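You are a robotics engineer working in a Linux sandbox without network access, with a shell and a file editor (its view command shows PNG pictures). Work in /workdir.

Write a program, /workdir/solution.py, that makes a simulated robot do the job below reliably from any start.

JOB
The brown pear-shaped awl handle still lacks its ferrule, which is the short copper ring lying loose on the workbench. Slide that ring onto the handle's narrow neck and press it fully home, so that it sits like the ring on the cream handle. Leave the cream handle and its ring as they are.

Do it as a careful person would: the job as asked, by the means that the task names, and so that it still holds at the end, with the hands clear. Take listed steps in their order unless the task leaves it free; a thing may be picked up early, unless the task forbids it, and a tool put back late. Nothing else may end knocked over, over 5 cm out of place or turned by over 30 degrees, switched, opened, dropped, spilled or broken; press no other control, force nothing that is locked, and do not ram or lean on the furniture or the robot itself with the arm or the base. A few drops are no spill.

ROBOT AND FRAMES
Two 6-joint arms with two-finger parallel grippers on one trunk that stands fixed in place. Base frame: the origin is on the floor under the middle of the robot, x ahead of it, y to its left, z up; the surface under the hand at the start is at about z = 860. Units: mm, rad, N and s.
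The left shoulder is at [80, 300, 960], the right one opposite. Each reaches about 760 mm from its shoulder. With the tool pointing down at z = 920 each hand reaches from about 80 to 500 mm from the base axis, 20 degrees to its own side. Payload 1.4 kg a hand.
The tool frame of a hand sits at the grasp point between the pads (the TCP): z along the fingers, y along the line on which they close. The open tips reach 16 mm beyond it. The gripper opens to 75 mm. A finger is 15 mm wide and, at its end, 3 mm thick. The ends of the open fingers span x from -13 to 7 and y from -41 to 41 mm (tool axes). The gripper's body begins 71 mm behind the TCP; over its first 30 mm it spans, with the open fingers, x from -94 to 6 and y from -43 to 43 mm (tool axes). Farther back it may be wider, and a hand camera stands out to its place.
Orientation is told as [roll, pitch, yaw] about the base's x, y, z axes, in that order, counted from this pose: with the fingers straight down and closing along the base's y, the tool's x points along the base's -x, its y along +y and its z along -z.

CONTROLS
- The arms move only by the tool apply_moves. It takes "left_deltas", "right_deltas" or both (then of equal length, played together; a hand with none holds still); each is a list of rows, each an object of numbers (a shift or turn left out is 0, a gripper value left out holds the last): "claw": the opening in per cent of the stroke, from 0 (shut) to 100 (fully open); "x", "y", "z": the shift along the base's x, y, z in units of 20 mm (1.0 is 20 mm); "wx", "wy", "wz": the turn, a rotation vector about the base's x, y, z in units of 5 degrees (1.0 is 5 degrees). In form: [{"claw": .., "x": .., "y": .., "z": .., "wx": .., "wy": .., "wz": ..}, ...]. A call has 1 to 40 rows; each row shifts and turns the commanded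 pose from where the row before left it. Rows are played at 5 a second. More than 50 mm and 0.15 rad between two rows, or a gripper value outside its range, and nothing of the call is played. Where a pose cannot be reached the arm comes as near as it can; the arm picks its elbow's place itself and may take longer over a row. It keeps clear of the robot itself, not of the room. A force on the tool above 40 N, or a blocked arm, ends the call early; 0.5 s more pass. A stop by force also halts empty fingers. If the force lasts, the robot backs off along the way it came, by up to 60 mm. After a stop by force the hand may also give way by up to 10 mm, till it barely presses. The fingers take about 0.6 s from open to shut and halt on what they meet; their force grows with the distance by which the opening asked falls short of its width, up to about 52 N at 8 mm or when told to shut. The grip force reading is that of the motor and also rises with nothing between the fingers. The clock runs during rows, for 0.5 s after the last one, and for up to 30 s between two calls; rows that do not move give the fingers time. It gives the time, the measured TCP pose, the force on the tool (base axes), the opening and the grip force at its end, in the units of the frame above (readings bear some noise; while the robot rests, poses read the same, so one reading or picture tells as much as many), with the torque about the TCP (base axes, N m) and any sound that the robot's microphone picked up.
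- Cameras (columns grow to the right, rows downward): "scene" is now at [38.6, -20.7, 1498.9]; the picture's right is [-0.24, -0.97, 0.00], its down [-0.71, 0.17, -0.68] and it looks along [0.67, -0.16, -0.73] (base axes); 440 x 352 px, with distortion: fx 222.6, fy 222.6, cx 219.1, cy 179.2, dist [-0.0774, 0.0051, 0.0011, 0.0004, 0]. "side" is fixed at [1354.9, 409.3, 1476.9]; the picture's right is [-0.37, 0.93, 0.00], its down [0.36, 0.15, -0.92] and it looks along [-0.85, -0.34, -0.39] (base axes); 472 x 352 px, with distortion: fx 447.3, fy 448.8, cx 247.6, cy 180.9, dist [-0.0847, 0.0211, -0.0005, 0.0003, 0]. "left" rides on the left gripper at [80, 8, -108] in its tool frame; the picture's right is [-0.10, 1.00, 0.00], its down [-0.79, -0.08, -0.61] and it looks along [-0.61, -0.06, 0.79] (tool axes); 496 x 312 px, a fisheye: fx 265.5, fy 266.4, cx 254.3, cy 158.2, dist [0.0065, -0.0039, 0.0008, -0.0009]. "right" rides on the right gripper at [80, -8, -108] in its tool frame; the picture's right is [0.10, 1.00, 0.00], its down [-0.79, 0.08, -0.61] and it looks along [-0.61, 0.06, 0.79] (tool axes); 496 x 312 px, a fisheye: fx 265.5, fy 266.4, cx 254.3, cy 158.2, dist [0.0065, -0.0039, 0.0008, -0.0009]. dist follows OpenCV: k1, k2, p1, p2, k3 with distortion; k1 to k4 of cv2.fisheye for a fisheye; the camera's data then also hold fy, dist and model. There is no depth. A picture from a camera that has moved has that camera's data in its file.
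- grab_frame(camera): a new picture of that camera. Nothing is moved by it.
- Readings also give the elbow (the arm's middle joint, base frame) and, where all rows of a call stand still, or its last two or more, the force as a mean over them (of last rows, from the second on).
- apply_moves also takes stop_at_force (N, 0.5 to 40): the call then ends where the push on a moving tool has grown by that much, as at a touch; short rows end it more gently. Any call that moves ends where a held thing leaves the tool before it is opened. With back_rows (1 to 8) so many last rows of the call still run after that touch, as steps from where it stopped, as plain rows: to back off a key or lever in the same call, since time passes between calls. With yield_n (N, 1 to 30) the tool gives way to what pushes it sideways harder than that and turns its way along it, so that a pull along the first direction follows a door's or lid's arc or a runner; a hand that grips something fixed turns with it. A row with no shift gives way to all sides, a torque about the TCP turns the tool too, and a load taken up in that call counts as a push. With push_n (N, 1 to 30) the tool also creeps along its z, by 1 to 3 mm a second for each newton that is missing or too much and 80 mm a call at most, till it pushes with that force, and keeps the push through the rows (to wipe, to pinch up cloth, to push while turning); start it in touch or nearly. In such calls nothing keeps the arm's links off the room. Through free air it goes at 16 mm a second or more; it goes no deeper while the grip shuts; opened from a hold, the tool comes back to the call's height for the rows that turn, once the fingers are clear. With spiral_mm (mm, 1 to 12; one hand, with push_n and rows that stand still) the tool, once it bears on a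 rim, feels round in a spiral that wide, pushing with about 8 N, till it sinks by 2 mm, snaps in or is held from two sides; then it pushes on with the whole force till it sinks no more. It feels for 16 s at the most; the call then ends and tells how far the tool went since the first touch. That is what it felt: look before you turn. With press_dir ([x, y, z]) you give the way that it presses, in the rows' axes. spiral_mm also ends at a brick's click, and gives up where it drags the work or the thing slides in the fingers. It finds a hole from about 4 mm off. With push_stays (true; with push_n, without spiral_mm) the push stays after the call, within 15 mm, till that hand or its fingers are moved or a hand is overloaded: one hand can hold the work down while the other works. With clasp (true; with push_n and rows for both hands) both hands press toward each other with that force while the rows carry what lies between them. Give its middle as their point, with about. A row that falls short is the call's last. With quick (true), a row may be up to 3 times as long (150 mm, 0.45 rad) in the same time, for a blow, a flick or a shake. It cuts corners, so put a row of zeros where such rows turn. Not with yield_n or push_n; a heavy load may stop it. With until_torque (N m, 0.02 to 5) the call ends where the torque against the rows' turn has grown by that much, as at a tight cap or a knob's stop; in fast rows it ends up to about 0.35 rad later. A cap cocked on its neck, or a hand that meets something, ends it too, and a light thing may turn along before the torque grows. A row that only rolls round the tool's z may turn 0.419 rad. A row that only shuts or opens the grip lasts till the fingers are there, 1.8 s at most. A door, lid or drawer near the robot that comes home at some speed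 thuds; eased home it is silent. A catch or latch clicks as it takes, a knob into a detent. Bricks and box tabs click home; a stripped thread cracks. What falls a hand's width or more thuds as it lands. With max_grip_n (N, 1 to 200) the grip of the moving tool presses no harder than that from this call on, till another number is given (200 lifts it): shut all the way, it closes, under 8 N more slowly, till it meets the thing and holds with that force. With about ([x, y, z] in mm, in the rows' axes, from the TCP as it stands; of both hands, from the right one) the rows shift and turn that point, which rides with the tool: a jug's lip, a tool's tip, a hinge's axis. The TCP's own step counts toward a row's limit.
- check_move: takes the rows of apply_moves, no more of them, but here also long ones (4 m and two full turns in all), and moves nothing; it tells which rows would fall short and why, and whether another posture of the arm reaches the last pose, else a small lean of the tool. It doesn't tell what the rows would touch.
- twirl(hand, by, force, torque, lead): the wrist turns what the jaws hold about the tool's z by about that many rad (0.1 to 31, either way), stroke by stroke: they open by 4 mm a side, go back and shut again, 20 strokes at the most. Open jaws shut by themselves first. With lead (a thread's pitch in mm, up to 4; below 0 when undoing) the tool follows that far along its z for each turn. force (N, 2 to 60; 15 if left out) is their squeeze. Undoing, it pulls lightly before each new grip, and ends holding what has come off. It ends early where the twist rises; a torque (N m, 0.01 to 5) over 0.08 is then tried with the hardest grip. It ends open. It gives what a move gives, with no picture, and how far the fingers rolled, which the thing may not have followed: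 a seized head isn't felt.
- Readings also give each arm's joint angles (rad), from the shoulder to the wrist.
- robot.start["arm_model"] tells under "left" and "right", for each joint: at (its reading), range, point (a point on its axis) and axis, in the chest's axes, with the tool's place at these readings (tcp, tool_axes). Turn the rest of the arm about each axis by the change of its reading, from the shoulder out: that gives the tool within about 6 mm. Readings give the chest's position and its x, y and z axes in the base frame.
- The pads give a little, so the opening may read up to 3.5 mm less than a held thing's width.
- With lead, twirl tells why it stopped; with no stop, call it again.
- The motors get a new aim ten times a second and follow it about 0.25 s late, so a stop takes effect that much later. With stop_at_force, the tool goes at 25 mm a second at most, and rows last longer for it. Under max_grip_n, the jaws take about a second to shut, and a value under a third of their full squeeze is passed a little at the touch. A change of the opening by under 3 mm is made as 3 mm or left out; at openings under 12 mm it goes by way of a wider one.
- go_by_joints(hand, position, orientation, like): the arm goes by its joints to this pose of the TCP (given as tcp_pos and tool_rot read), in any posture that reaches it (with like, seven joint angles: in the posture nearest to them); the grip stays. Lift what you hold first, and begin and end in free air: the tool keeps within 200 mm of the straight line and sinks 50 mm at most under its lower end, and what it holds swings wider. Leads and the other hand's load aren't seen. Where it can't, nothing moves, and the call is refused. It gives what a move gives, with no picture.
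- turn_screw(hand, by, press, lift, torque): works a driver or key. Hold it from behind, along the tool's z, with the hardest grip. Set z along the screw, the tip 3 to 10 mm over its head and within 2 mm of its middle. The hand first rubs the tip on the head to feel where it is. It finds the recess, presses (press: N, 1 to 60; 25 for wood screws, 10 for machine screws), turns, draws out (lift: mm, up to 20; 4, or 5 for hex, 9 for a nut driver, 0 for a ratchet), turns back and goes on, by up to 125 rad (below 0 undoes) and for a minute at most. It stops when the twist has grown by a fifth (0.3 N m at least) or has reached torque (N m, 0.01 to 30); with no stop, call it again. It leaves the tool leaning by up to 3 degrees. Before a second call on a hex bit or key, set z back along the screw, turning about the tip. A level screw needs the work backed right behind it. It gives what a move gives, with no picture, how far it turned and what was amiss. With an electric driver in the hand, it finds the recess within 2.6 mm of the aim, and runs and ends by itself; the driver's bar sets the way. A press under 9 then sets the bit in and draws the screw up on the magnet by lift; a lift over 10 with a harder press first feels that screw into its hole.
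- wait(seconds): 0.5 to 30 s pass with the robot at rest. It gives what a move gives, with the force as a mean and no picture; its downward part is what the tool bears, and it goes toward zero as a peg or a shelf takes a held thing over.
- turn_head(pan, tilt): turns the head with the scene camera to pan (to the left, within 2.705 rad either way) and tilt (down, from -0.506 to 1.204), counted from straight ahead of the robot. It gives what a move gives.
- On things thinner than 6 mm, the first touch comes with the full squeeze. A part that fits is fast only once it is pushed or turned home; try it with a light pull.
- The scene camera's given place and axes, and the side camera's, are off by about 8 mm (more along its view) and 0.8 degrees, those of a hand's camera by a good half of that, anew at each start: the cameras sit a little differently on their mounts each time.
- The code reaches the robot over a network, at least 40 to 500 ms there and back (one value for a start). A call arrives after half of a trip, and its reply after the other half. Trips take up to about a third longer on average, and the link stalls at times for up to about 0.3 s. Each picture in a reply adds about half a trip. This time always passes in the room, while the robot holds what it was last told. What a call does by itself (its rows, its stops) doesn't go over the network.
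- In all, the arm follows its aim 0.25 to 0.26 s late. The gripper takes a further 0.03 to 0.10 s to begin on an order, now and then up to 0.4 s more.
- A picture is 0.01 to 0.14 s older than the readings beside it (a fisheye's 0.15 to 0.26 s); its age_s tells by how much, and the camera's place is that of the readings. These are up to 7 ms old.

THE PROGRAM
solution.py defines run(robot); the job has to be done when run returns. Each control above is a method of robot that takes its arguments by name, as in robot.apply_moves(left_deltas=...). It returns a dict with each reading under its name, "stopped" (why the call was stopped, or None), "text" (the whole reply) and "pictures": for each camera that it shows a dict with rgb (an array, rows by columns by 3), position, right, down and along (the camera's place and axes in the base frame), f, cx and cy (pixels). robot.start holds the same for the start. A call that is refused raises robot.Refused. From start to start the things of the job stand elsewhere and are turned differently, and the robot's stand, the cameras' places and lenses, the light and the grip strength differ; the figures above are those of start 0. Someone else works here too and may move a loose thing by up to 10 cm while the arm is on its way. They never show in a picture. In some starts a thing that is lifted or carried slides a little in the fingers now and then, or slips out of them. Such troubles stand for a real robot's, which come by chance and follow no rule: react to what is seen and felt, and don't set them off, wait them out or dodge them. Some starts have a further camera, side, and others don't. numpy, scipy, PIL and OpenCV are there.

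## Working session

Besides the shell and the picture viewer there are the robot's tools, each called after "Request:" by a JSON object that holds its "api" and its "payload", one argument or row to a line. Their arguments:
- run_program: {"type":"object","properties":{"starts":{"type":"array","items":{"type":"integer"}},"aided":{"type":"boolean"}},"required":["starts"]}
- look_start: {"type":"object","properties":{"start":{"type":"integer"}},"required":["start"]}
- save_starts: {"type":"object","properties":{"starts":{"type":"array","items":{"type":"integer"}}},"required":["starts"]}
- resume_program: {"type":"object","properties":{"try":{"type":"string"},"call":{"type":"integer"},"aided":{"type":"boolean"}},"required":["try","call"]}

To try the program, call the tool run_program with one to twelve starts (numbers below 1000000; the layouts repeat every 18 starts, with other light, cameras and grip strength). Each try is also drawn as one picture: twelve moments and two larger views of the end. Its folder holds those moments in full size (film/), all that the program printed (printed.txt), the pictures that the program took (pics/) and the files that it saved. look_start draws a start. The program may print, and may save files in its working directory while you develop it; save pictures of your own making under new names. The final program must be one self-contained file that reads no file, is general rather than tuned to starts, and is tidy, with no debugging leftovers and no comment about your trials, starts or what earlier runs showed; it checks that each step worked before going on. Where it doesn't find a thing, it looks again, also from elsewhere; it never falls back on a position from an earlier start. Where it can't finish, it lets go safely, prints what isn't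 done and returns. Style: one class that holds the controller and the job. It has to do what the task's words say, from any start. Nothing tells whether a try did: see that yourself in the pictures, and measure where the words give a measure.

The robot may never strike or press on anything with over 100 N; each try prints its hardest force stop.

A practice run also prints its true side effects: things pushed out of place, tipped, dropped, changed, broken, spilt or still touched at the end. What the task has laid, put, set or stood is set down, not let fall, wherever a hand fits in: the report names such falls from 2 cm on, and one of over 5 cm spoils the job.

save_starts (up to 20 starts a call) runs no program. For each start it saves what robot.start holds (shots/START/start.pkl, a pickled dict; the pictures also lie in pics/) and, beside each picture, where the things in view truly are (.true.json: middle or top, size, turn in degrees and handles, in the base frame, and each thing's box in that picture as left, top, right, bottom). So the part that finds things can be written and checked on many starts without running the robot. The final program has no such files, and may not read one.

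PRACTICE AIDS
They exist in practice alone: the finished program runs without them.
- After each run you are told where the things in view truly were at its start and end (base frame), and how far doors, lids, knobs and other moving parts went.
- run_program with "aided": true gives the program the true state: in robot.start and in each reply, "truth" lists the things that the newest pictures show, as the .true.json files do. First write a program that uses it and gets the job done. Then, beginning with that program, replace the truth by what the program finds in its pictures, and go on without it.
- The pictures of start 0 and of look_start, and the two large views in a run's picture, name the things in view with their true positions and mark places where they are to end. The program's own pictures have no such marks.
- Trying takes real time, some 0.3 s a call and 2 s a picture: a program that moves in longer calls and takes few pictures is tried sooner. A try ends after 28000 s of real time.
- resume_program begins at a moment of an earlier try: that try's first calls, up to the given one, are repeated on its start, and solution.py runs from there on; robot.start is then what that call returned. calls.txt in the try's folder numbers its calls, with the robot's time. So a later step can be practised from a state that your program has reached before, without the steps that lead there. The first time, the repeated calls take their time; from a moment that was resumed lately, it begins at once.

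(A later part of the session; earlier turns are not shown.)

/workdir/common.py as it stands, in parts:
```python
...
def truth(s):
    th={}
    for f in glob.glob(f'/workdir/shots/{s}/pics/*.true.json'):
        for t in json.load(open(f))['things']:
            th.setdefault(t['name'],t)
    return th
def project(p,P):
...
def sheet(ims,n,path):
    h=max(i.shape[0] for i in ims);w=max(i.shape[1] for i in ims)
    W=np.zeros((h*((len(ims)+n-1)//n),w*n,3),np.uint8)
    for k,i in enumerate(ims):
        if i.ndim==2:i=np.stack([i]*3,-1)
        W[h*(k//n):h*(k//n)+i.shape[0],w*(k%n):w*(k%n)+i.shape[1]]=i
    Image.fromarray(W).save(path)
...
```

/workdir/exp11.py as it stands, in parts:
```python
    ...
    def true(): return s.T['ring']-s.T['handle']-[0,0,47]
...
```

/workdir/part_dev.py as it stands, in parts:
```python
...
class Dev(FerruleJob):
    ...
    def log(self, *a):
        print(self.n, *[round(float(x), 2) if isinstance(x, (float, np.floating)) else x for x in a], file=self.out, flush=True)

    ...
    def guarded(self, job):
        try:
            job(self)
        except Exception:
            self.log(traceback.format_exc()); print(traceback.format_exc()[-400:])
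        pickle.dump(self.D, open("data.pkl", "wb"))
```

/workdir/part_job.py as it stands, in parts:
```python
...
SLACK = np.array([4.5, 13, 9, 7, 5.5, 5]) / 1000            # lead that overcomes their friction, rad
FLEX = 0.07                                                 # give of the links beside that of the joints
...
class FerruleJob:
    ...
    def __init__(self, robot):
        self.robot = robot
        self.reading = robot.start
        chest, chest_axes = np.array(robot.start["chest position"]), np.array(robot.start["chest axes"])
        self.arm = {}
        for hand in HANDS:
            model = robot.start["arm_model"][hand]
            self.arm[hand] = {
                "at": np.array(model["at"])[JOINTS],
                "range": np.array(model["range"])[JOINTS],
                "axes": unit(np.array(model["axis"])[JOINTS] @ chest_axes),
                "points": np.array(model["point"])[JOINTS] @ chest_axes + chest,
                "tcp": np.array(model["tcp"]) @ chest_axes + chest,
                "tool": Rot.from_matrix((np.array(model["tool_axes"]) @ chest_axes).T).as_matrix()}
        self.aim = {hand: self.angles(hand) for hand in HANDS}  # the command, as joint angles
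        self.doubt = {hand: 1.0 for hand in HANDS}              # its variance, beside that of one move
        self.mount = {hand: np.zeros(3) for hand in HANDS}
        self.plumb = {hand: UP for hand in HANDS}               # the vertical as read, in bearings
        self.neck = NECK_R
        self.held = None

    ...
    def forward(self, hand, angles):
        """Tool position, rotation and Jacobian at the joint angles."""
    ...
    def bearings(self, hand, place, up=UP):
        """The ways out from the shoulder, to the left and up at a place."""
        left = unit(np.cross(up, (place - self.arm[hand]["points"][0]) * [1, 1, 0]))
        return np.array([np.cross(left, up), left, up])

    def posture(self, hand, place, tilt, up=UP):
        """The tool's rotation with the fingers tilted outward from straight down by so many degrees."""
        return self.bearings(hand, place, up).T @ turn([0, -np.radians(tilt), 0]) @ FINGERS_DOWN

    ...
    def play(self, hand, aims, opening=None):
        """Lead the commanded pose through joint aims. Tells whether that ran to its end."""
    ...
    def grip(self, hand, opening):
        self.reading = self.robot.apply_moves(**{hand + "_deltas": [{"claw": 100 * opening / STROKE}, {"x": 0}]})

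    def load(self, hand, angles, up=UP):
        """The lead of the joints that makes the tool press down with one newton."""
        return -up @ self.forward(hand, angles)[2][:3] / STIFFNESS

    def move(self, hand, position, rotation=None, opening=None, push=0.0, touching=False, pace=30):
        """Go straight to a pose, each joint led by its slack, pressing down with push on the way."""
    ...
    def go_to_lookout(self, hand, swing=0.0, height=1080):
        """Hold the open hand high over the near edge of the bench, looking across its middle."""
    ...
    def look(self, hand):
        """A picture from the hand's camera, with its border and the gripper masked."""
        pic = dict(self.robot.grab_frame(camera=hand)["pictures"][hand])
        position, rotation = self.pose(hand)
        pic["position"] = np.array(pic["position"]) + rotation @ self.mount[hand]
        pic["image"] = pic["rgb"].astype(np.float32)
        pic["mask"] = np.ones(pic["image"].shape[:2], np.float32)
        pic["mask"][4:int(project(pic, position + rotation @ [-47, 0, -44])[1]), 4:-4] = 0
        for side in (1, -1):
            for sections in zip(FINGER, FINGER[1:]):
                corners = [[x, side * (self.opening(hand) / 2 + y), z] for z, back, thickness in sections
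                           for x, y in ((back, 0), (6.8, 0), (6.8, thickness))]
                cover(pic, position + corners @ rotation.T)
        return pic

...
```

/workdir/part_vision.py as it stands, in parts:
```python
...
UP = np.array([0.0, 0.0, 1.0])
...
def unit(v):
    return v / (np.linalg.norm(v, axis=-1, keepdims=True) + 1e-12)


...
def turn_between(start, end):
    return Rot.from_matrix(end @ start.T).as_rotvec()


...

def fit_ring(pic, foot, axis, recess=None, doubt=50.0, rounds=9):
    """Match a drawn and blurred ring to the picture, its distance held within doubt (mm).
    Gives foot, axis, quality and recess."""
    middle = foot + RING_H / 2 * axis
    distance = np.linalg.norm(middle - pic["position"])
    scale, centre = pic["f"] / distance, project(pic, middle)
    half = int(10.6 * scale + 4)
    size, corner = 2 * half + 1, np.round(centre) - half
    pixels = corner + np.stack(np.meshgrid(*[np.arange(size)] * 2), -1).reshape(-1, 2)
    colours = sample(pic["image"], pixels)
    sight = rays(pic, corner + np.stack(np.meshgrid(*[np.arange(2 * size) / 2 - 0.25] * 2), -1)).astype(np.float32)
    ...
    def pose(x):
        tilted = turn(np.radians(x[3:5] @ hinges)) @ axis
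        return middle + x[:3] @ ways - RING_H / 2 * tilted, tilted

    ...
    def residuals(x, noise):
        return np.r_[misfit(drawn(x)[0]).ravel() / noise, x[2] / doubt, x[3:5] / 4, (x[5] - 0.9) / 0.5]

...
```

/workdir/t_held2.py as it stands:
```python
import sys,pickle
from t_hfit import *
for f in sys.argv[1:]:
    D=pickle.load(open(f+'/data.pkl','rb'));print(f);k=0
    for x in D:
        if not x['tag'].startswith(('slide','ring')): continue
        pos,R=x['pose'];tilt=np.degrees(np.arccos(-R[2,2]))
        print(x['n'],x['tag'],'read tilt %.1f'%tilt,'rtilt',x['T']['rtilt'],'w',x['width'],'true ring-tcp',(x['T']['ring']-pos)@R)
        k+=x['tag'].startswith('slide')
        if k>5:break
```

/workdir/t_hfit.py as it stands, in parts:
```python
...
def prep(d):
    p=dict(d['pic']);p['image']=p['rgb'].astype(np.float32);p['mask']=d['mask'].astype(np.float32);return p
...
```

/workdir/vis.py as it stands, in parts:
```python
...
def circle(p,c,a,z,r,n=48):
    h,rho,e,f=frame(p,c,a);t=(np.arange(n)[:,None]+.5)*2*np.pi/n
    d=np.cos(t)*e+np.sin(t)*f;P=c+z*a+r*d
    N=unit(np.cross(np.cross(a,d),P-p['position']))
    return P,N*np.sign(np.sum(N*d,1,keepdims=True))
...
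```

View /workdir/pics/a.png

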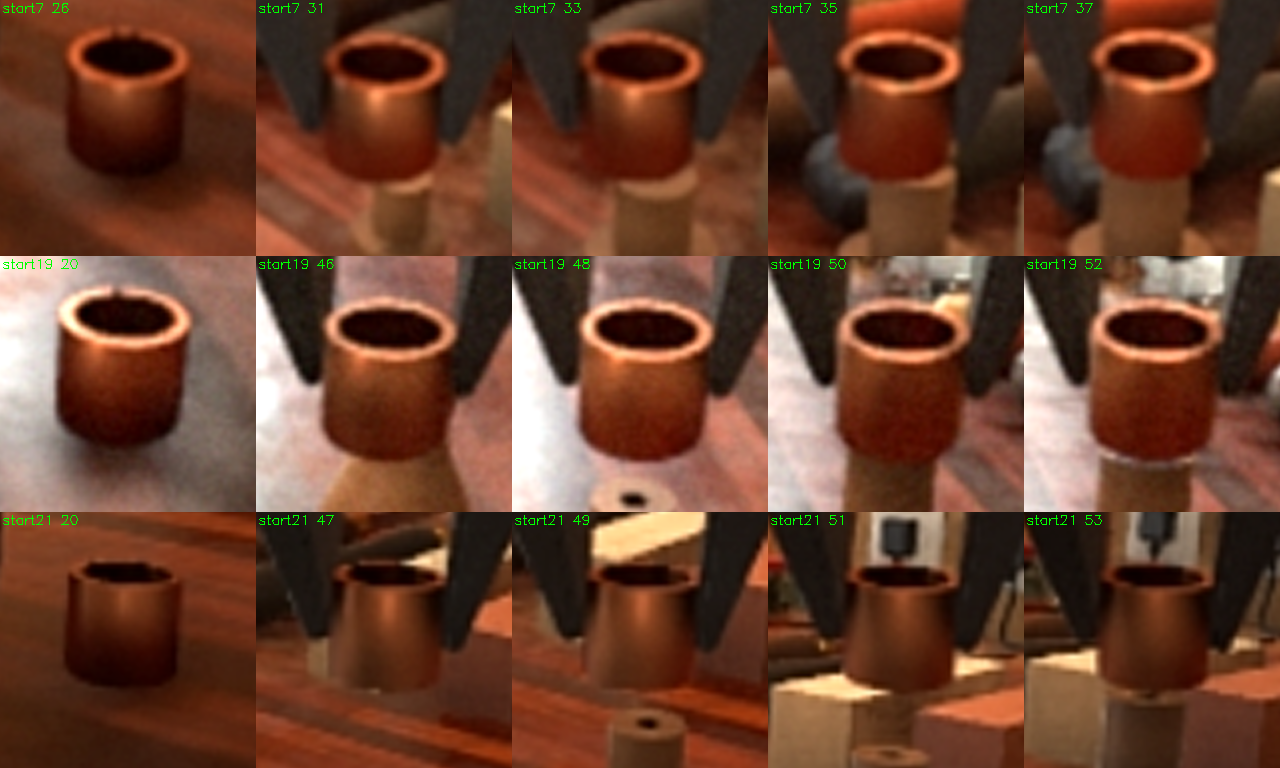

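```bash
cd /workdir; python t_held2.py runs/021_start{7,19} runs/019_start{7,19,21} | awk '/runs/{print;next} /slide/{if(!s){print last}; s++; if(s<3)print; next} {last=$0;s=0}'; for r in 021_start7 021_start19 019_start7 019_start19 019_start21; do grep -m2 held runs/$r/log.txt; done; tail -30 runs/023_start19/log.txt | cut -c1-150
```

```text
runs/021_start7
22 ring22 read tilt 28.6 rtilt 0 w 38.0 true ring-tcp [ 2.9  2.4 12.9]
27 slide27 read tilt 28.4 rtilt 0 w 15.3 true ring-tcp [ 4.4  2.3 13.5]
29 slide29 read tilt 55.8 rtilt 27 w 15.3 true ring-tcp [ 3.9  2.7 11.8]
runs/021_start19
20 ring20 read tilt 35.2 rtilt 0 w 38.0 true ring-tcp [ 16.2 -11.4  22.2]
44 slide44 read tilt 34.9 rtilt 0 w 15.4 true ring-tcp [14.8 -8.9 20.8]
46 slide46 read tilt 60.7 rtilt 26 w 15.4 true ring-tcp [22.5 -6.8 24.2]
runs/019_start7
30 ring30 read tilt 27.9 rtilt 0 w 38.0 true ring-tcp [ 0.5  1.3 11.1]
35 slide35 read tilt 29.3 rtilt 2 w 15.3 true ring-tcp [-0.1  3.2 10.8]
37 slide37 read tilt 53.7 rtilt 26 w 15.3 true ring-tcp [-0.7  4.3  9.3]
runs/019_start19
24 ring24 read tilt 34.7 rtilt 0 w 38.0 true ring-tcp [ 15.5 -11.3  24.3]
51 slide51 read tilt 29.4 rtilt 5 w 15.4 true ring-tcp [12.6 -9.6 23.1]
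53 slide53 read tilt 53.4 rtilt 19 w 15.4 true ring-tcp [ 20.1 -10.   27. ]
runs/019_start21
34 ring34 read tilt 37.3 rtilt 0 w 37.8 true ring-tcp [-3.   2.6 10.7]
58 slide58 read tilt 38.6 rtilt 4 w 15.2 true ring-tcp [-3.1  2.2  9.5]
60 slide60 read tilt 61.8 rtilt 25 w 15.2 true ring-tcp [-6.9  3.4  7.1]
27 held [ 8.3  0.6 21.4] 34.18 0.94
29 held [ 8.8 -0.2 21.4] 36.78 0.88
44 held [ 5.6 -0.4 19.5] 30.59 0.98
46 held [ 5.8  0.  19.7] 30.34 0.95
35 held [ 4.8  0.5 19.2] 30.79 0.91
37 held [ 5.4 -0.2 19.2] 29.69 0.93
51 held [ 0.4 -0.1 24.4] 28.0 0.7
53 held [ 5.  -0.7 19.2] 35.99 0.66
58 held [ 0.9 -0.2 26.1] 38.2 0.86
60 held [ 6.7 -0.3 18.2] 39.91 0.91
152 STOP stopped in row 4 (right hand): the arm was blocked (hand on something outside); the commanded pose is now the measured one []
153    mv right [-6.8  0.2 18.4] err [-11.5   1.1 -11.9] [0.  3.4 0.1]
154 ring [527.9 -61.2 947.5] [-5.8  0.8] 0.9 0.18 true [535. -67. 933.] 0
155    mv right [-5.  -0.  12.5] err [-0.8  0.4 -6.4] 
156    mv right [-149.9 -166.5   96.4] err [ 0.4  0.3 -8.7] [0.6 1.  0.2]
157    mv left [  17.6 -279.5  -76.2] err [-1.8 -1.6 -1.3] [-0.3  0.1 -0.2]
158 handle [529.8 -52.3 847.1] [ 0.9 -1.4] 0.26 true [535. -67. 900.] 0
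158 miss [ 88.8  -6.  -96.1]
159    mv left [ 51.3  -5.8 -67.3] err [-1.4 -0.9  1.8] [ 0.1 -0.3  0. ]
160 handle [533.3 -57.2 848.4] [ 3.4 -3. ] 0.26 true [535. -67. 900.] 0
160 miss [ 44.9  -0.7 -29.5]
161    mv left [ 29.   -0.5 -19. ] err [-1.   1.   1.2] [-0.1 -0.1  0.2]
162 handle [535.  -56.5 850.1] [ 5.5 -4.9] 0.25 true [535. -67. 900.] 0
162 miss [ 18.6   0.5 -11. ]
163    mv left [ 17.7   0.7 -12.4] err [-0.3  0.   0.4] [ 0.  -0.2  0.1]
164 handle [536.2 -57.1 851.3] [ 4.9 -4.4] 0.24 true [535. -67. 900.] 0
164 miss [2.2 0.1 0.8]
165 gripped 20.0
166    mv left [ 0.  0. 20.] err [-0.4  0.3 -5.2] 
167    mv left [-16.9 192.    5.2] err [-1.   1.2 -2.1] [-0.   0.5  0.6]
168    mv left [ 0.6 -1.5 -9. ] err [ 0.2 -0.9  2.5] [-0.2 -0.1 -0.3]
168 lowered -6.5
169    mv left [-0.2  0.9 -9. ] err [-0.7 -0.8 -1.4] [-0.2  0.1 -0.1]
169 lowered -10.4
170    mv left [ 0.7  0.8 -9. ] err [ 3.7 -0.9  8. ] [-0.  -1.4 -0.3]
170 lowered -1.0
171    mv left [0. 0. 1.] err [ 0.4 -0.6  0.2] 
173    mv left [-77.   -0.4  63.9] err [ 2.3 -0.3  1.8] 
174    mv left [-5.6  0.  14. ] err [1.9 1.  3. ] 
175    mv left [-155.9  109.8   87. ] err [ 0.9  3.2 -0.4] [0.2 0.2 0.1]
```

```bash
cd /workdir; python - <<'EOF'
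s=open('part_vision.py').read()
s=s.replace("def fit_ring(pic, foot, axis, recess=None, doubt=50.0, rounds=9):","def fit_ring(pic, foot, axis, recess=None, doubt=(50.0, 4.0), rounds=9):")
s=s.replace("x[2] / doubt, x[3:5] / 4,","x[2] / doubt[0], x[3:5] / doubt[1],")
s=s.replace("its distance held within doubt (mm).\n    Gives","its distance and lean held within doubt\n    (mm, degrees). Gives")
open('part_vision.py','w').write(s)
EOF
cat > t_held3.py <<'EOF'
import sys,pickle
from t_hfit import *
def ang(a): return np.degrees(np.arctan2(-a[0],-a[2]))
for f in sys.argv[1:]:
    D=pickle.load(open(f+'/data.pkl','rb'));print(f)
    L=[x for x in D if x['tag'].startswith('ring')];x=L[-1];pos,R=x['pose']
    up=unit(sum(unit(np.r_[np.radians(y['fits'][0][2]),1]) for y in L[-3:]))
    p=prep(x);foot,ax,q,_=fit_ring(p,x['fits'][0][1],up)
    held=(foot-pos)@R*[1,0,1],unit(up@R*[1,0,1]);print(' bench',held[0],'%.1f'%ang(held[1]))
    for x in [x for x in D if x['tag'].startswith('slide')][:8:2]:
        p=prep(x);pos,R=x['pose'];o=[]
        for doubt in ((.05,4),(50,.05),(50,4),(.05,.05)):
            a,b,q,_=fit_ring(p,pos+R@held[0],R@held[1],doubt=doubt);o.append(f"{(a-pos)@R} {ang(b@R):.1f} {q:.2f}")
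        print(x['n'],' | '.join(o))
EOF
python t_held3.py runs/023_start{7,19,21} runs/021_start{7,19}
```

```text
runs/023_start7
 bench [ 4.4  0.  20.6] 30.0
31 [ 5.2  0.5 20.7] 32.3 0.95 | [-1.2  1.2 29.7] 30.0 0.93 | [ 2.4  0.6 24.6] 31.9 0.94 | [ 5.2  0.5 21. ] 30.0 0.95
35 [ 5.  -0.1 20.9] 30.3 0.96 | [ 4.7 -0.1 21.3] 30.0 0.95 | [ 4.2 -0.  22.1] 29.9 0.95 | [ 5.  -0.  20.9] 30.0 0.96
40 [ 4.9  0.2 20.9] 29.5 0.94 | [ 5.   0.2 21. ] 29.9 0.95 | [ 5.5  0.2 20.2] 29.5 0.94 | [ 5.   0.2 20.9] 29.9 0.95
44 [ 5.5  0.5 20.5] 35.6 0.91 | [-9.6  1.5 42.1] 30.0 0.88 | [-2.4  1.3 31.9] 33.3 0.90 | [ 5.1  0.3 21. ] 30.0 0.95
runs/023_start19
 bench [ 6.7  0.  19.4] 30.4
46 [ 8.2 -0.6 19.6] 36.2 0.95 | [-1.9  0.4 33.5] 30.5 0.89 | [ 6.5 -0.4 22.1] 35.6 0.94 | [ 6.6 -0.  19.3] 30.4 0.83
50 [ 8.3 -0.3 19.6] 36.7 0.81 | [-5.5  0.  38.9] 30.4 0.72 | [ 7.5 -0.8 20.8] 36.5 0.83 | [ 6.4  0.1 19.2] 30.4 0.62
55 [ 8.3 -0.1 19.5] 37.0 0.89 | [-7.6  0.7 41.7] 30.4 0.82 | [ 1.7  0.1 28.9] 34.7 0.86 | [ 6.6 -0.1 19.4] 30.4 0.72
59 [ 8.3 -0.3 19.5] 36.9 0.89 | [-6.5  0.8 40. ] 30.4 0.80 | [ 7.5 -0.3 20.6] 36.7 0.88 | [ 6.5 -0.3 19.3] 30.4 0.71
runs/023_start21
 bench [ 4.9  0.  22.7] 41.3
47 [ 5.   0.  22.8] 40.5 0.94 | [ 7.4 -0.3 19.4] 41.3 0.94 | [ 8.9 -0.4 17.1] 41.2 0.94 | [ 5.1 -0.  22.8] 41.3 0.94
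51 [ 5.  -0.3 22.6] 41.8 0.92 | [ 2.1  0.1 26.8] 41.3 0.92 | [ 5.4 -0.4 22.3] 40.4 0.92 | [ 5.  -0.3 22.7] 41.3 0.92
55 [ 4.8 -0.6 22.8] 39.9 0.92 | [ 2.9  0.  25.7] 41.3 0.91 | [ 5.9 -0.7 21.3] 40.1 0.92 | [ 5.  -0.2 22.7] 41.3 0.91
60 [ 5.4 -0.6 22.9] 41.8 0.94 | [ 7.  -0.8 20.3] 41.4 0.94 | [ 7.5 -1.  19.7] 41.9 0.95 | [ 5.3 -0.5 22.9] 41.4 0.94
runs/021_start7
 bench [ 7.2  0.  21.5] 30.3
27 [ 8.2  0.7 21.5] 34.0 0.95 | [-1.3  1.7 35.7] 30.3 0.94 | [ 2.1  1.1 30.7] 32.0 0.94 | [ 7.4  1.3 21.5] 30.3 0.93
31 [ 8.6  0.1 21.4] 37.1 0.90 | [-8.4  2.3 46.8] 30.3 0.86 | [ 2.2  1.  31.1] 35.2 0.89 | [ 8.2  0.1 22. ] 30.3 0.90
37 [ 8.9  0.6 21.4] 37.8 0.86 | [-12.    3.   52.8] 30.3 0.86 | [-5.7  2.  43.5] 32.9 0.88 | [ 6.8  1.3 21.1] 30.3 0.76
43 [ 8.7  0.3 21.3] 37.6 0.89 | [-10.3   2.5  49.9] 30.3 0.86 | [-2.6  1.3 38.4] 33.5 0.89 | [ 8.2  0.  22. ] 30.3 0.92
runs/021_start19
 bench [ 5.7  0.  19.5] 30.2
44 [ 5.7 -0.4 19.5] 30.5 0.98 | [ 5.7 -0.2 19.3] 30.3 0.97 | [ 6.1 -0.5 18.9] 30.7 0.98 | [ 5.6 -0.2 19.5] 30.3 0.97
48 [ 5.7  0.4 19.5] 30.2 0.95 | [ 7.1  0.4 17.4] 30.3 0.95 | [ 7.9  0.4 16.5] 31.0 0.96 | [ 5.7  0.4 19.5] 30.2 0.95
54 [ 6.  -0.5 19.7] 30.1 0.96 | [ 6.8 -0.5 18.5] 30.3 0.96 | [ 7.1 -0.5 18.2] 30.3 0.96 | [ 6.  -0.4 19.7] 30.2 0.96
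59 [ 5.9 -0.3 19.6] 30.5 0.97 | [ 6.4 -0.3 18.8] 30.3 0.96 | [ 7.2 -0.4 17.9] 31.0 0.97 | [ 5.9 -0.3 19.6] 30.3 0.97
```

```bash
cd /workdir; cat t_glob2.py; python - <<'EOF'
from common import *
ims=[]
for s in (1,5,9,12,3,13):
    im=load(s)['pictures']['scene']['rgb'].copy();cv2.putText(im,str(s),(4,16),0,.6,(0,255,0));ims.append(im)
sheet(ims,3,'pics/a.png')
print(load(0)['arm_model']['right'])
print(list(load(0).keys()))
EOF
```

```text
from t_hfit import *
import time
for f in sorted(glob.glob(sys.argv[1])):
    D=pickle.load(open(f,'rb'))
    for d in [x for x in D if x['tag'].startswith('survey')][1:]:
        if d['n'] in(3,7): continue
        p=prep(d);t=time.time();T=d['T']['handle']-40*UP;C=level(p,900,2.5)-40*UP;C=C[~hidden(p,C+30*UP)];o=[]
        for c,sc in peaks(C,handle_score(p,C,UP),5,40):
            a,b,q=fit_handle(p,c,UP,NECK_R,2.);col=sample(p['image'],project(p,a+np.linspace(15,45,5)[:,None]*b)).mean(0)
            o.append((q,'%s s%.3f q%.2f sat%.2f'%(np.round(a-T).astype(int),sc,q,1-col[2]/col[0])))
        print(f[9:-9],d['cam'][0],'H',*[x[1] for x in sorted(o)[::-1][:3]],sep=' | ')
        T=d['T']['ring']+7*UP;C=level(p,874,.7);C=C[~hidden(p,C)];o=[]
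        for c,sc in peaks(C,ring_score(p,C),3,30):
            a,b,q,_=fit_ring(p,c-14*UP,UP,rounds=5);o.append('%s s%.2f q%.2f'%(np.round(a+14*b-T).astype(int),sc,q))
        print('        R',*o,round(time.time()-t,1),sep=' | ')
{'at': [-0.00471, 0.46461, 0.0, 1.62769, 1.04598, 1.56364, -0.00768], 'range': [[-2.58309, 3.01942], [-1.53589, 2.05949], [0.0, 0.0], [0.03491, 3.05433], [-1.53589, 1.53589], [0.03491, 3.10669], [-2.05949, 2.05949]], 'point': [[60.0, -300.0, -40.9], [80.0, -300.1, 0.0], [80.0, -300.1, 0.0], [198.3, -300.6, 236.0], [440.6, -301.7, 166.0], [480.3, -302.0, 92.1], [441.0, -301.5, 56.7]], 'axis': [[0.0, 0.0, 1.0], [0.0047, 1.0, 0.0], [0.0, 0.0, 0.0], [0.0047, 1.0, 0.0], [0.0047, 1.0, 0.0], [-1.0, 0.0047, -0.0033], [0.0033, 0.0072, -1.0]], 'slides': [False, False, False, False, False, False, False], 'tcp': [397.4, -300.7, -74.5], 'tool_axes': [[-1.0, -0.0029, -0.0034], [-0.003, 1.0, 0.0071], [0.0033, 0.0072, -1.0]]}
['stopped', 'text', 't', 'left_tcp_pos', 'left_tool_rot', 'left_wrist_force', 'left_moment', 'left_grip_width', 'left_finger_force', 'left_joint angles', 'left_elbow', 'right_tcp_pos', 'right_tool_rot', 'right_wrist_force', 'right_moment', 'right_grip_width', 'right_finger_force', 'right_joint angles', 'right_elbow', 'chest position', 'chest axes', 'head pan, tilt', 'pictures', 'arm_model']
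```

View /workdir/pics/a.png

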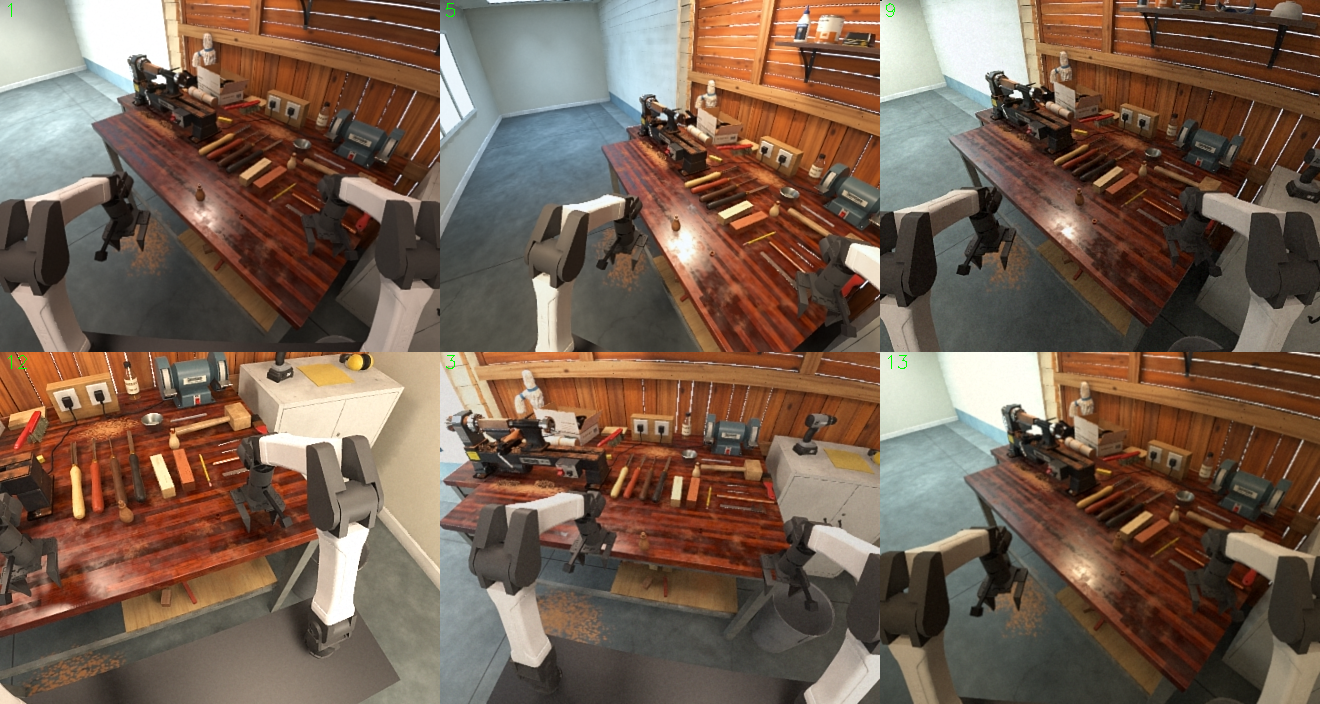

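```bash
cd /workdir; python - <<'EOF'
from common import *
ims=[]
for s in (1,3,7,12):
    p=load(s)['pictures']['scene'];T=truth(s);f=[json.load(open(g)) for g in glob.glob(f'shots/{s}/pics/*scene*.true.json')][0]['things']
    ring=[np.array(t['centre']) for t in f if t['name']=='copper ferrule' and t['centre'][2]<880]
    ring=ring[0] if ring else np.array({7:(430,-50,0),12:(480,-200,0)}[s])
    g=np.arange(-300,300,1.);X,Y=np.meshgrid(ring[0]-g,ring[1]-g,indexing='ij')
    px=project(p,np.stack([X,Y,860+0*X],-1)).astype(np.float32)
    im=cv2.remap(p['rgb'],px,None,cv2.INTER_CUBIC)
    for r in (80,150): cv2.circle(im,(300,300),r,(0,255,0))
    ims.append(cv2.resize(im,None,fx=.55,fy=.55))
sheet(ims,4,'pics/a.png')
EOF
```

```text
(no output)
```

View /workdir/pics/a.png

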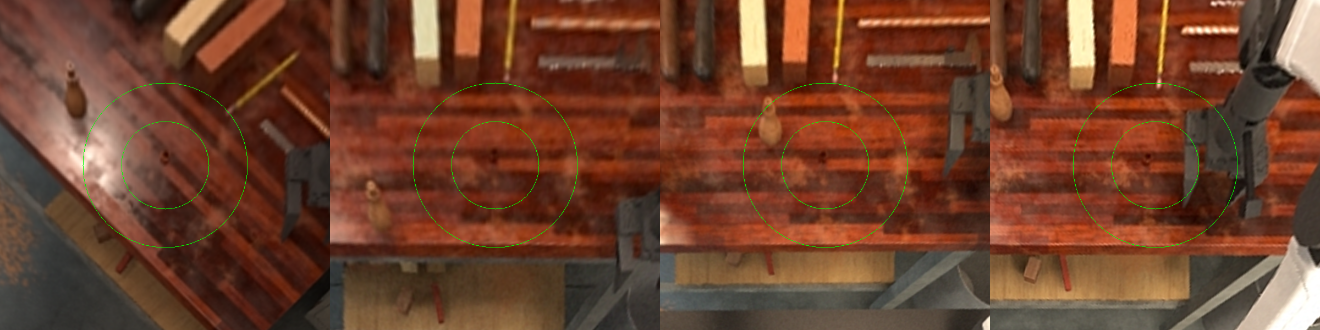

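```bash
cd /workdir; cat > exp22.py <<'EOF'
def job(s):
    h = "right"
    s.go_to_lookout(h); s.grip(h, 11.3)
    for r, tilt, dz in ((470, 15, 0), (510, 25, 0), (560, 40, 0), (510, 25, 1)):
        az = .40 - (r - 470) / 900
        place = s.arm[h]["points"][0] * [1, 1, 0] + [r * np.cos(az), r * np.sin(az), 905]
        s.move(h, place, s.posture(h, place, tilt))
        for k in range(8):
            z = s.pose(h)[0][2]
            s.move(h, np.r_[place[:2], z - 8], touching=True, pace=5)
            if z - s.pose(h)[0][2] < 3: break
        start, rotation = s.pose(h)
        angles = s.angles(h)
        jacobian, load = s.forward(h, angles)[2], s.load(h, angles)
        aim, force = angles + SLACK * np.tanh(load / 0.001), 0
        s.log("---", r, tilt, angles)
        for step in ((5, 10, 15, 19, 22) + tuple(range(23, 36)) if not dz else (5, 10, 15, 32)):
            drift = (start + FLEX * force * jacobian[:3] @ load - s.pose(h)[0]) * [1, 1, 0]
            drift *= max(0, 1 - 2.0 / (np.linalg.norm(drift) + 1e-6))
            change = (1 + FLEX) * (step - force) * load + 0.7 * np.linalg.solve(jacobian, np.r_[drift, 0, 0, 0])
            n = 3 if step - force < 6 else 6
            ok = s.play(h, [aim + change * k / n for k in range(1, n + 1)])
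            aim, force = aim + change, step
            B = s.bearings(h, place)
            if step > 18: s.log(force, B @ (s.pose(h)[0] - start), B @ s.reading[h + "_wrist_force"], (aim - s.angles(h)) * 100, B @ (s.forward(h, aim)[0] - s.pose(h)[0]), np.degrees(np.linalg.norm(turn_between(s.forward(h, aim)[1], s.pose(h)[1]))))
            if not ok:
                s.log(s.reading["text"][:600], list(s.reading.keys())); break
        s.move(h, start + 40 * UP, rotation)


def run(robot):
    s = Dev(robot); s.guarded(job)
EOF
cat part_vision.py part_job.py part_dev.py exp22.py > solution.py
```

```text
(no output)
```

Request:
{"api": "run_program", "payload": {
  "starts": [18],
  "aided": true
}}

```text
start 18: the program ran to its end; ended at 95 s after 62 calls; force stops 0; side effects: none; picture: runs/024_start18/film.png
truly, at the start (base frame, mm): walnut awl handle middle [479.0, 62.0, 900.0], turned 128.0 degrees; copper ferrule middle [530.0, -150.0, 867.0], turned -90.0 degrees; sliding caliper middle [714.0, -330.0, 863.0], turned 90.0 degrees; caliper slider middle [706.0, -391.0, 864.0], slid to -0.0 (shut 0.0, open 120.0); speed dial middle [682.0, 444.0, 967.0], turned to 0.0 degrees (shut 0.0, open 270.0); lathe switch middle [687.0, 492.0, 965.0], turned to -16.0 degrees (shut -16.0, open 16.0); pencil middle [750.0, -180.0, 864.0], turned -5.0 degrees; half-inch copper pipe middle [765.0, -345.0, 868.0], turned -89.0 degrees; cherry blank middle [755.0, -105.0, 880.0], turned -3.0 degrees; steel awl shaft middle [819.0, -320.0, 862.0], turned 0.0 degrees; maple blank middle [750.0, -30.0, 880.0], turned 2.0 degrees; spindle gouge middle [861.0, 187.0, 877.0], turned -1.0 degrees
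truly, at the end (base frame, mm): walnut awl handle middle [479.0, 62.0, 900.0], turned 128.0 degrees; copper ferrule middle [530.0, -150.0, 867.0], turned -90.0 degrees; pencil middle [750.0, -180.0, 864.0], turned -5.0 degrees; cherry blank middle [755.0, -105.0, 880.0], turned -3.0 degrees; maple blank middle [750.0, -30.0, 880.0], turned 2.0 degrees; sliding caliper middle [714.0, -330.0, 863.0], turned 90.0 degrees; caliper slider middle [706.0, -391.0, 864.0], slid to -0.0 (shut 0.0, open 120.0); half-inch copper pipe middle [765.0, -345.0, 868.0], turned -89.0 degrees; speed dial middle [682.0, 444.0, 967.0], turned to 0.0 degrees (shut 0.0, open 270.0); steel awl shaft middle [819.0, -320.0, 862.0], turned 0.0 degrees; lathe switch middle [687.0, 492.0, 965.0], turned to -16.0 degrees (shut -16.0, open 16.0); maple awl handle middle [910.0, -110.0, 900.0], turned -90.0 degrees; copper ferrule middle [910.0, -110.0, 933.0], turned -90.0 degrees; round-nose scraper middle [861.0, 51.0, 877.0], turned -2.0 degrees; steel awl shaft middle [870.0, -320.0, 862.0], turned -175.0 degrees; parting tool middle [861.0, 119.0, 877.0], turned 1.0 degrees
truly, parts that move: caliper slider slides from 0 (shut) to 120 (open) mm: -0 at the start, -0 to -0 on the way, -0 at the end; speed dial turns from 0 (shut) to 270 (open) degrees: 0 at the start, 0 to 0 on the way, 0 at the end; lathe switch turns from -16 (shut) to 16 (open) degrees: -16 at the start, -16 to -16 on the way, -16 at the end
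```

```bash
cd /workdir; grep -v " mv " runs/024_start18/log.txt | cut -c1-420 | head -90
```

```text
9 --- 470 15 [0.4 0.7 1.2 0.9 1.6 0. ]
13 19 [-1.8  1.2 -3. ] [-0.4 -0.9 21.3] [-0.2 12.8  6.5  5.8  0.2  0. ] [-49.4  -1.3 -68.7] 14.35
14 22 [-3.9  1.4 -5.1] [-2.2  0.2 23.6] [-0.3 14.4  7.2  6.2  0.  -0.1] [-55.4  -1.6 -75.5] 15.89
15 23 [-4.   1.  -5.3] [-1.6  1.2 25. ] [-0.2 14.6  8.1  5.8  0.2 -0.1] [-58.   -1.2 -78.1] 16.34
16 24 [-3.9  1.2 -5.6] [ 1.9 -0.6 27.2] [-0.3 15.1  8.5  6.1  0.1 -0. ] [-60.8  -1.4 -80.7] 17.02
17 25 [-4.5  0.5 -7.3] [ 1.3  0.8 26.9] [-0.1 15.5  8.5  6.6  0.  -0.1] [-63.1  -0.6 -81.8] 17.54
18 26 [ -5.6   1.2 -10.3] [-1.8  0.1 26.7] [-0.2 15.8  8.3  7.1  0.2  0. ] [-64.7  -1.3 -81.6] 17.88
19 27 [ -5.7   0.9 -10.4] [-2.3 -0.2 27.4] [-0.2 16.1  9.2  6.7  0.2  0. ] [-67.2  -1.2 -84.2] 18.33
20 28 [ -5.7   1.1 -10.6] [-1. -0. 29.] [-0.3 16.9  9.2  7.3  0.1 -0.1] [-69.9  -1.5 -86.8] 19.07
21 29 [ -5.7   0.9 -10.7] [ 3.2  0.1 31.3] [-0.2 17.7  9.   7.9  0.2 -0. ] [-72.6  -1.3 -89.4] 19.87
22 30 [ -6.1   1.  -10.8] [ 0.2 -0.2 30.8] [-0.3 18.3  9.4  8.   0.1 -0.1] [-75.1  -1.5 -91.9] 20.44
23 STOP stopped in row 3 (right hand): the arm was blocked (hand on something outside); the commanded pose is now the measured one []
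23 31 [0.8 1.1 0.3] [-0.   0.7  2. ] [-0.3 20.8 10.7  9.2  0.1 -0.3] [ -84.7   -1.6 -105.6] 23.3
23 t: 35.3
left_tcp_pos: [397.7, 299.5, 886.7]
left_tool_rot: [0.007, -0.003, -0.011]
left_wrist_force: [-0.1, 0.5, -0.4]
left_moment: [-0.02, -0.01, 0.01]
left_grip_width: 75.1
left_finger_force: 0.0
left_joint angles: [0.005, 0.464, 0.0, 1.625, 1.049, 1.578, -0.005]
left_elbow: [198.0, 299.0, 1196.2]
right_tcp_pos: [492.0, -116.3, 877.8]
right_tool_rot: [0.003, -0.277, 0.396]
right_wrist_force: [-0.3, 0.6, 2.0]
right_moment: [-0.05, 0.02, 0.0]
right_grip_width: 11.0
right_finger_force: 0.0
right_joint angles: [0.4, 0.731, 0.0, 1.222, 0.911, 1.567, 0.005]
right_elbow: [241.0, -223.0, 1156.9]
rig ['stopped', 'text', 't', 'left_tcp_pos', 'left_tool_rot', 'left_wrist_force', 'left_moment', 'left_grip_width', 'left_finger_force', 'left_joint angles', 'left_elbow', 'right_tcp_pos', 'right_tool_rot', 'right_wrist_force', 'right_moment', 'right_grip_width', 'right_finger_force', 'right_joint angles', 'right_elbow', "right joints allow a turn about the tool's z of", 'chest position', 'chest axes', 'head pan, til
30 --- 510 25 [ 0.4  0.7  1.2  0.7  1.6 -0. ]
34 19 [-5.  -0.3 -5.4] [-1.2  0.2 21.5] [ 0.  12.8  9.1 11.7 -0.1  0.2] [-73.7   0.3 -82.8] 19.23
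35 22 [-5.5 -0.3 -6.7] [ 0.3 -0.2 24.2] [ 0.  14.4 10.4 13.6 -0.1  0.2] [-86.    0.3 -91.3] 22.03
36 23 [-6.4  0.1 -9.2] [-2.4 -0.2 25.5] [-0.  15.  10.1 14.9 -0.   0.2] [-89.4  -0.1 -91.9] 22.86
37 24 [ -6.7   0.7 -10.7] [-0.  -0.1 25.2] [-0.2 15.3 10.5 15.6 -0.1  0.3] [-93.4  -0.7 -93.5] 23.7
38 25 [ -7.    0.8 -11.8] [ 1.8  0.3 26.1] [-0.2 15.8 10.8 16.3 -0.1  0.2] [-97.5  -0.8 -95.4] 24.6
39 26 [ -7.    0.5 -11.9] [ 2.8 -0.2 26.9] [-0.1 16.3 11.6 16.7 -0.1  0.3] [-101.9   -0.5  -98.1] 25.49
40 27 [ -7.2   0.7 -12.2] [-0.9 -0.  27.5] [-0.2 16.8 12.1 17.1 -0.   0.4] [-106.    -0.8 -100.6] 26.39
41 STOP stopped in row 4 (right hand): the arm was blocked (hand on something outside); the commanded pose is now the measured one []
41 28 [ 2.5 -0.1  0.1] [-0.3 -0.2  3.9] [ 0.  19.7 12.2 21.5  0.   0.2] [-120.2    0.1 -115.7] 30.6
41 t: 61.6
left_tcp_pos: [397.7, 299.6, 886.7]
left_tool_rot: [0.007, -0.003, -0.009]
left_wrist_force: [0.2, -0.1, -0.2]
left_moment: [0.0, -0.04, 0.0]
left_grip_width: 75.1
left_finger_force: 0.1
left_joint angles: [0.005, 0.464, 0.0, 1.625, 1.049, 1.578, -0.005]
left_elbow: [198.0, 299.0, 1196.2]
right_tcp_pos: [540.1, -121.1, 877.6]
right_tool_rot: [-0.003, -0.459, 0.368]
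right_wrist_force: [-0.2, -0.3, 3.9]
right_moment: [0.02, -0.05, -0.04]
right_grip_width: 11.0
right_finger_force: 0.1
right_joint angles: [0.358, 0.735, 0.0, 1.25, 0.698, 1.571, -0.01]
right_elbow: [243.9, -231.0, 1156.1]
r ['stopped', 'text', 't', 'left_tcp_pos', 'left_tool_rot', 'left_wrist_force', 'left_moment', 'left_grip_width', 'left_finger_force', 'left_joint angles', 'left_elbow', 'right_tcp_pos', 'right_tool_rot', 'right_wrist_force', 'right_moment', 'right_grip_width', 'right_finger_force', 'right_joint angles', 'right_elbow', "right joints allow a turn about the tool's z of", 'chest position', 'chest axes', 'head pan, tilt'
47 --- 560 40 [ 0.3  0.7  1.3  0.4  1.6 -0. ]
50 STOP stopped in row 4 (right hand): the arm was blocked (hand on something outside); the commanded pose is now the measured one []
50 t: 76.1
left_tcp_pos: [397.7, 299.6, 886.7]
left_tool_rot: [0.007, -0.003, -0.009]
left_wrist_force: [-0.4, 0.3, -0.9]
left_moment: [-0.04, 0.03, -0.02]
left_grip_width: 75.1
left_finger_force: 0.1
left_joint angles: [0.005, 0.464, 0.0, 1.625, 1.049, 1.578, -0.005]
left_elbow: [198.0, 299.0, 1196.2]
right_tcp_pos: [596.1, -131.7, 879.1]
right_tool_rot: [0.004, -0.712, 0.306]
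right_wrist_force: [-0.8, 1.1, 0.6]
right_moment: [0.05, -0.09, -0.02]
right_grip_width: 11.0
right_finger_force: 0.0
right_joint angles: [0.304, 0.726, 0.0, 1.356, 0.347, 1.566, -0.002]
right_elbow: [245.9, -242.1, 1157.0 ['stopped', 'text', 't', 'left_tcp_pos', 'left_tool_rot', 'left_wrist_force', 'left_moment', 'left_grip_width', 'left_finger_force', 'left_joint angles', 'left_elbow', 'right_tcp_pos', 'right_tool_rot', 'right_wrist_force', 'right_moment', 'right_grip_width', 'right_finger_force', 'right_joint angles', 'right_elbow', "right joints allow a turn about the tool's z of", 'chest positio
57 --- 510 25 [ 0.4  0.7  1.2  0.7  1.6 -0. ]
61 STOP stopped in row 7 (right hand): the arm was blocked (hand on something outside); the commanded pose is now the measured one []
61 32 [-0.6  0.1 -0.3] [ 0.2 -0.3  4. ] [-0.1 22.5 13.9 22.1  0.1 -0. ] [-132.4   -0.2 -125.7] 33.46
61 t: 93.5
left_tcp_pos: [397.7, 299.6, 886.7]
left_tool_rot: [0.007, -0.003, -0.009]
left_wrist_force: [-0.4, 0.0, -0.2]
left_moment: [0.02, -0.01, -0.02]
left_grip_width: 75.1
left_finger_force: 0.0
left_joint angles: [0.005, 0.464, 0.0, 1.625, 1.049, 1.578, -0.005]
left_elbow: [198.0, 299.0, 1196.2]
```

```bash
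cd /workdir; python - <<'EOF'
s=open('exp22.py').read()
s=s.replace("((470, 15, 0), (510, 25, 0), (560, 40, 0), (510, 25, 1))","((560, 30, 0), (510, 40, 0), (560, 40, 0), (560, 35, 0))")
s=s.replace("(5, 10, 15, 19, 22) + tuple(range(23, 36))","(3, 6, 8) + tuple(range(10, 36, 2))").replace("if step > 18:","if step > 8:")
s=s.replace("""s.log(s.reading["text"][:600], list(s.reading.keys())); break""","""s.log(s.reading["stopped"]); break""")
open('exp22.py','w').write(s)
EOF
cat part_vision.py part_job.py part_dev.py exp22.py > solution.py
```

```text
(no output)
```

Request:
{"api": "run_program", "payload": {
  "starts": [18],
  "aided": true
}}

```text
start 18: the program ran to its end; ended at 96 s after 62 calls; force stops 0; side effects: none; picture: runs/025_start18/film.png
truly, at the start (base frame, mm): walnut awl handle middle [479.0, 62.0, 900.0], turned 128.0 degrees; copper ferrule middle [530.0, -150.0, 867.0], turned -90.0 degrees; sliding caliper middle [714.0, -330.0, 863.0], turned 90.0 degrees; caliper slider middle [706.0, -391.0, 864.0], slid to -0.0 (shut 0.0, open 120.0); speed dial middle [682.0, 444.0, 967.0], turned to 0.0 degrees (shut 0.0, open 270.0); lathe switch middle [687.0, 492.0, 965.0], turned to -16.0 degrees (shut -16.0, open 16.0); pencil middle [750.0, -180.0, 864.0], turned -5.0 degrees; half-inch copper pipe middle [765.0, -345.0, 868.0], turned -89.0 degrees; cherry blank middle [755.0, -105.0, 880.0], turned -3.0 degrees; steel awl shaft middle [819.0, -320.0, 862.0], turned 0.0 degrees; maple blank middle [750.0, -30.0, 880.0], turned 2.0 degrees; spindle gouge middle [861.0, 187.0, 877.0], turned -1.0 degrees
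truly, at the end (base frame, mm): walnut awl handle middle [479.0, 62.0, 900.0], turned 128.0 degrees; copper ferrule middle [530.0, -150.0, 867.0], turned -90.0 degrees; pencil middle [750.0, -180.0, 864.0], turned -5.0 degrees; cherry blank middle [755.0, -105.0, 880.0], turned -3.0 degrees; maple blank middle [750.0, -30.0, 880.0], turned 2.0 degrees; sliding caliper middle [714.0, -330.0, 863.0], turned 90.0 degrees; half-inch copper pipe middle [765.0, -345.0, 868.0], turned -89.0 degrees; caliper slider middle [706.0, -391.0, 864.0], slid to -0.0 (shut 0.0, open 120.0); steel awl shaft middle [819.0, -320.0, 862.0], turned 0.0 degrees; maple awl handle middle [910.0, -110.0, 900.0], turned -90.0 degrees; copper ferrule middle [910.0, -110.0, 933.0], turned -90.0 degrees; speed dial middle [682.0, 444.0, 967.0], turned to 0.0 degrees (shut 0.0, open 270.0); steel awl shaft middle [870.0, -320.0, 862.0], turned -175.0 degrees; round-nose scraper middle [861.0, 51.0, 877.0], turned -2.0 degrees; lathe switch middle [687.0, 492.0, 965.0], turned to -16.0 degrees (shut -16.0, open 16.0); parting tool middle [861.0, 119.0, 877.0], turned 1.0 degrees
truly, parts that move: caliper slider slides from 0 (shut) to 120 (open) mm: -0 at the start, -0 to -0 on the way, -0 at the end; speed dial turns from 0 (shut) to 270 (open) degrees: 0 at the start, 0 to 0 on the way, 0 at the end; lathe switch turns from -16 (shut) to 16 (open) degrees: -16 at the start, -16 to -16 on the way, -16 at the end
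```

```bash
cd /workdir; grep -v " mv " runs/025_start18/log.txt | cut -c1-330 | head -70
```

```text
8 --- 560 30 [0.3 0.9 1.  0.7 1.6 0. ]
12 10 [-1.5 -0.5 -2.6] [ 1.9 -0.3 12.9] [ 0.   8.6  4.3 10.  -0.2  0. ] [-45.6   0.5 -62.9] 13.12
13 12 [-2.   0.5 -3.4] [-2.3 -0.2 13.7] [-0.1  9.5  6.2 10.6 -0.1  0.2] [-54.3  -0.5 -71.9] 15.07
14 14 [-2.8  0.9 -3.9] [ 1.7 -0.3 17.4] [-0.2 11.6  5.5 13.6 -0.2  0.2] [-62.9  -0.8 -80.8] 17.59
15 16 [-3.4  0.5 -4.6] [-3.1  0.4 16.9] [-0.2 12.4  7.5 14.  -0.3  0.1] [-71.8  -0.5 -89.1] 19.48
16 18 [-4.5  0.4 -6.5] [-1.   0.1 19.9] [-0.1 13.7  8.  15.8 -0.3  0.1] [-80.5  -0.4 -95.8] 21.54
17 20 [-5.5  0.  -7.9] [-2.1  0.3 21.3] [-0.1 15.4  8.  18.1 -0.2  0.3] [ -89.3    0.  -102.5] 23.78
18 22 [-5.8  0.  -8.4] [ 1.1  0.2 24.6] [-0.  16.7  9.  19.7 -0.2  0.1] [ -99.2    0.1 -109.7] 26.01
19 STOP stopped in row 4 (right hand): the arm was blocked (hand on something outside); the commanded pose is now the measured one []
19 24 [ 1.2 -0.6 -0.2] [0.5 1.4 3. ] [ 0.  18.2 12.2 21.9 -0.3  0.2] [-116.3    0.6 -125.2] 29.96
19 stopped in row 4 (right hand): the arm was blocked (hand on something outside); the commanded pose is now the measured one
26 --- 510 40 [0.4 0.5 1.7 0.2 1.6 0. ]
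30 10 [-2.4  0.9 -2.8] [ 0.7  0.7 12.9] [-0.2  7.9  4.6 14.   0.   0.1] [-56.6  -0.9 -63.5] 15.18
31 12 [-3.3  0.5 -3.5] [ 0.   0.  14.6] [-0.1  9.2  5.6 16.1  0.1  0.2] [-67.4  -0.5 -72.3] 17.67
32 14 [-3.8  0.  -4.3] [ 0.8  0.  16.3] [ 0.  10.4  6.5 18.5  0.2  0.3] [-78.8   0.  -80.4] 20.27
33 STOP stopped in row 4 (right hand): the arm was blocked (hand on something outside); the commanded pose is now the measured one []
33 16 [4.7 0.2 3. ] [ 0.4 -0.   0.8] [ 0.  12.   8.  24.2  0.1  0.2] [-99.4  -0.2 -96. ] 25.33
33 stopped in row 4 (right hand): the arm was blocked (hand on something outside); the commanded pose is now the measured one
40 --- 560 40 [ 0.3  0.7  1.3  0.4  1.6 -0. ]
44 10 [-2.1  0.  -3.1] [ 0.8  0.2 12.6] [ 0.   8.3  5.4 13.1  0.1  0.5] [-56.8  -0.1 -71.1] 15.34
45 12 [-2.9  0.8 -4.2] [-2.1 -0.3 14.2] [-0.1  9.3  7.1 14.5  0.2  0.7] [-67.7  -0.9 -80.9] 17.68
46 14 [-3.7  1.  -4.8] [ 0.1  0.1 18.1] [-0.2 11.2  6.9 18.1 -0.   0.6] [-79.1  -1.1 -90.5] 20.7
47 STOP stopped in row 4 (right hand): the arm was blocked (hand on something outside); the commanded pose is now the measured one []
47 16 [ 3.9 -0.   2.4] [0.4 0.7 1.1] [ 0.  13.2  7.9 23.9  0.1  0.8] [ -98.9   -0.1 -107.3] 25.79
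47 stopped in row 4 (right hand): the arm was blocked (hand on something outside); the commanded pose is now the measured one
53 --- 560 35 [0.3 0.8 1.1 0.6 1.6 0. ]
57 10 [-2.1  1.1 -2.5] [-0.5  0.5 11.9] [-0.1  8.3  5.3 10.6  0.2  0.1] [-50.2  -1.1 -66.5] 13.89
58 12 [-3.1  0.4 -3.7] [-3.8 -0.1 13.2] [-0.1  9.3  6.9 11.6  0.2  0.2] [-59.4  -0.5 -75.5] 15.93
59 14 [-3.8  1.6 -4.3] [-3.8 -0.3 15.5] [-0.2 10.7  7.8 13.5  0.3  0.2] [-69.3  -1.7 -84.6] 18.32
60 16 [-4.3  0.8 -5.1] [-0.1  0.3 19.3] [-0.1 12.8  7.  17.1  0.2  0.1] [-79.5  -0.9 -93. ] 21.16
61 STOP stopped in row 4 (right hand): the arm was blocked (hand on something outside); the commanded pose is now the measured one []
61 18 [2.7 0.7 1.9] [2.3 0.4 1.2] [-0.1 14.5  9.1 20.9  0.1  0.1] [ -97.5   -0.8 -108.7] 25.5
61 stopped in row 4 (right hand): the arm was blocked (hand on something outside); the commanded pose is now the measured one
```

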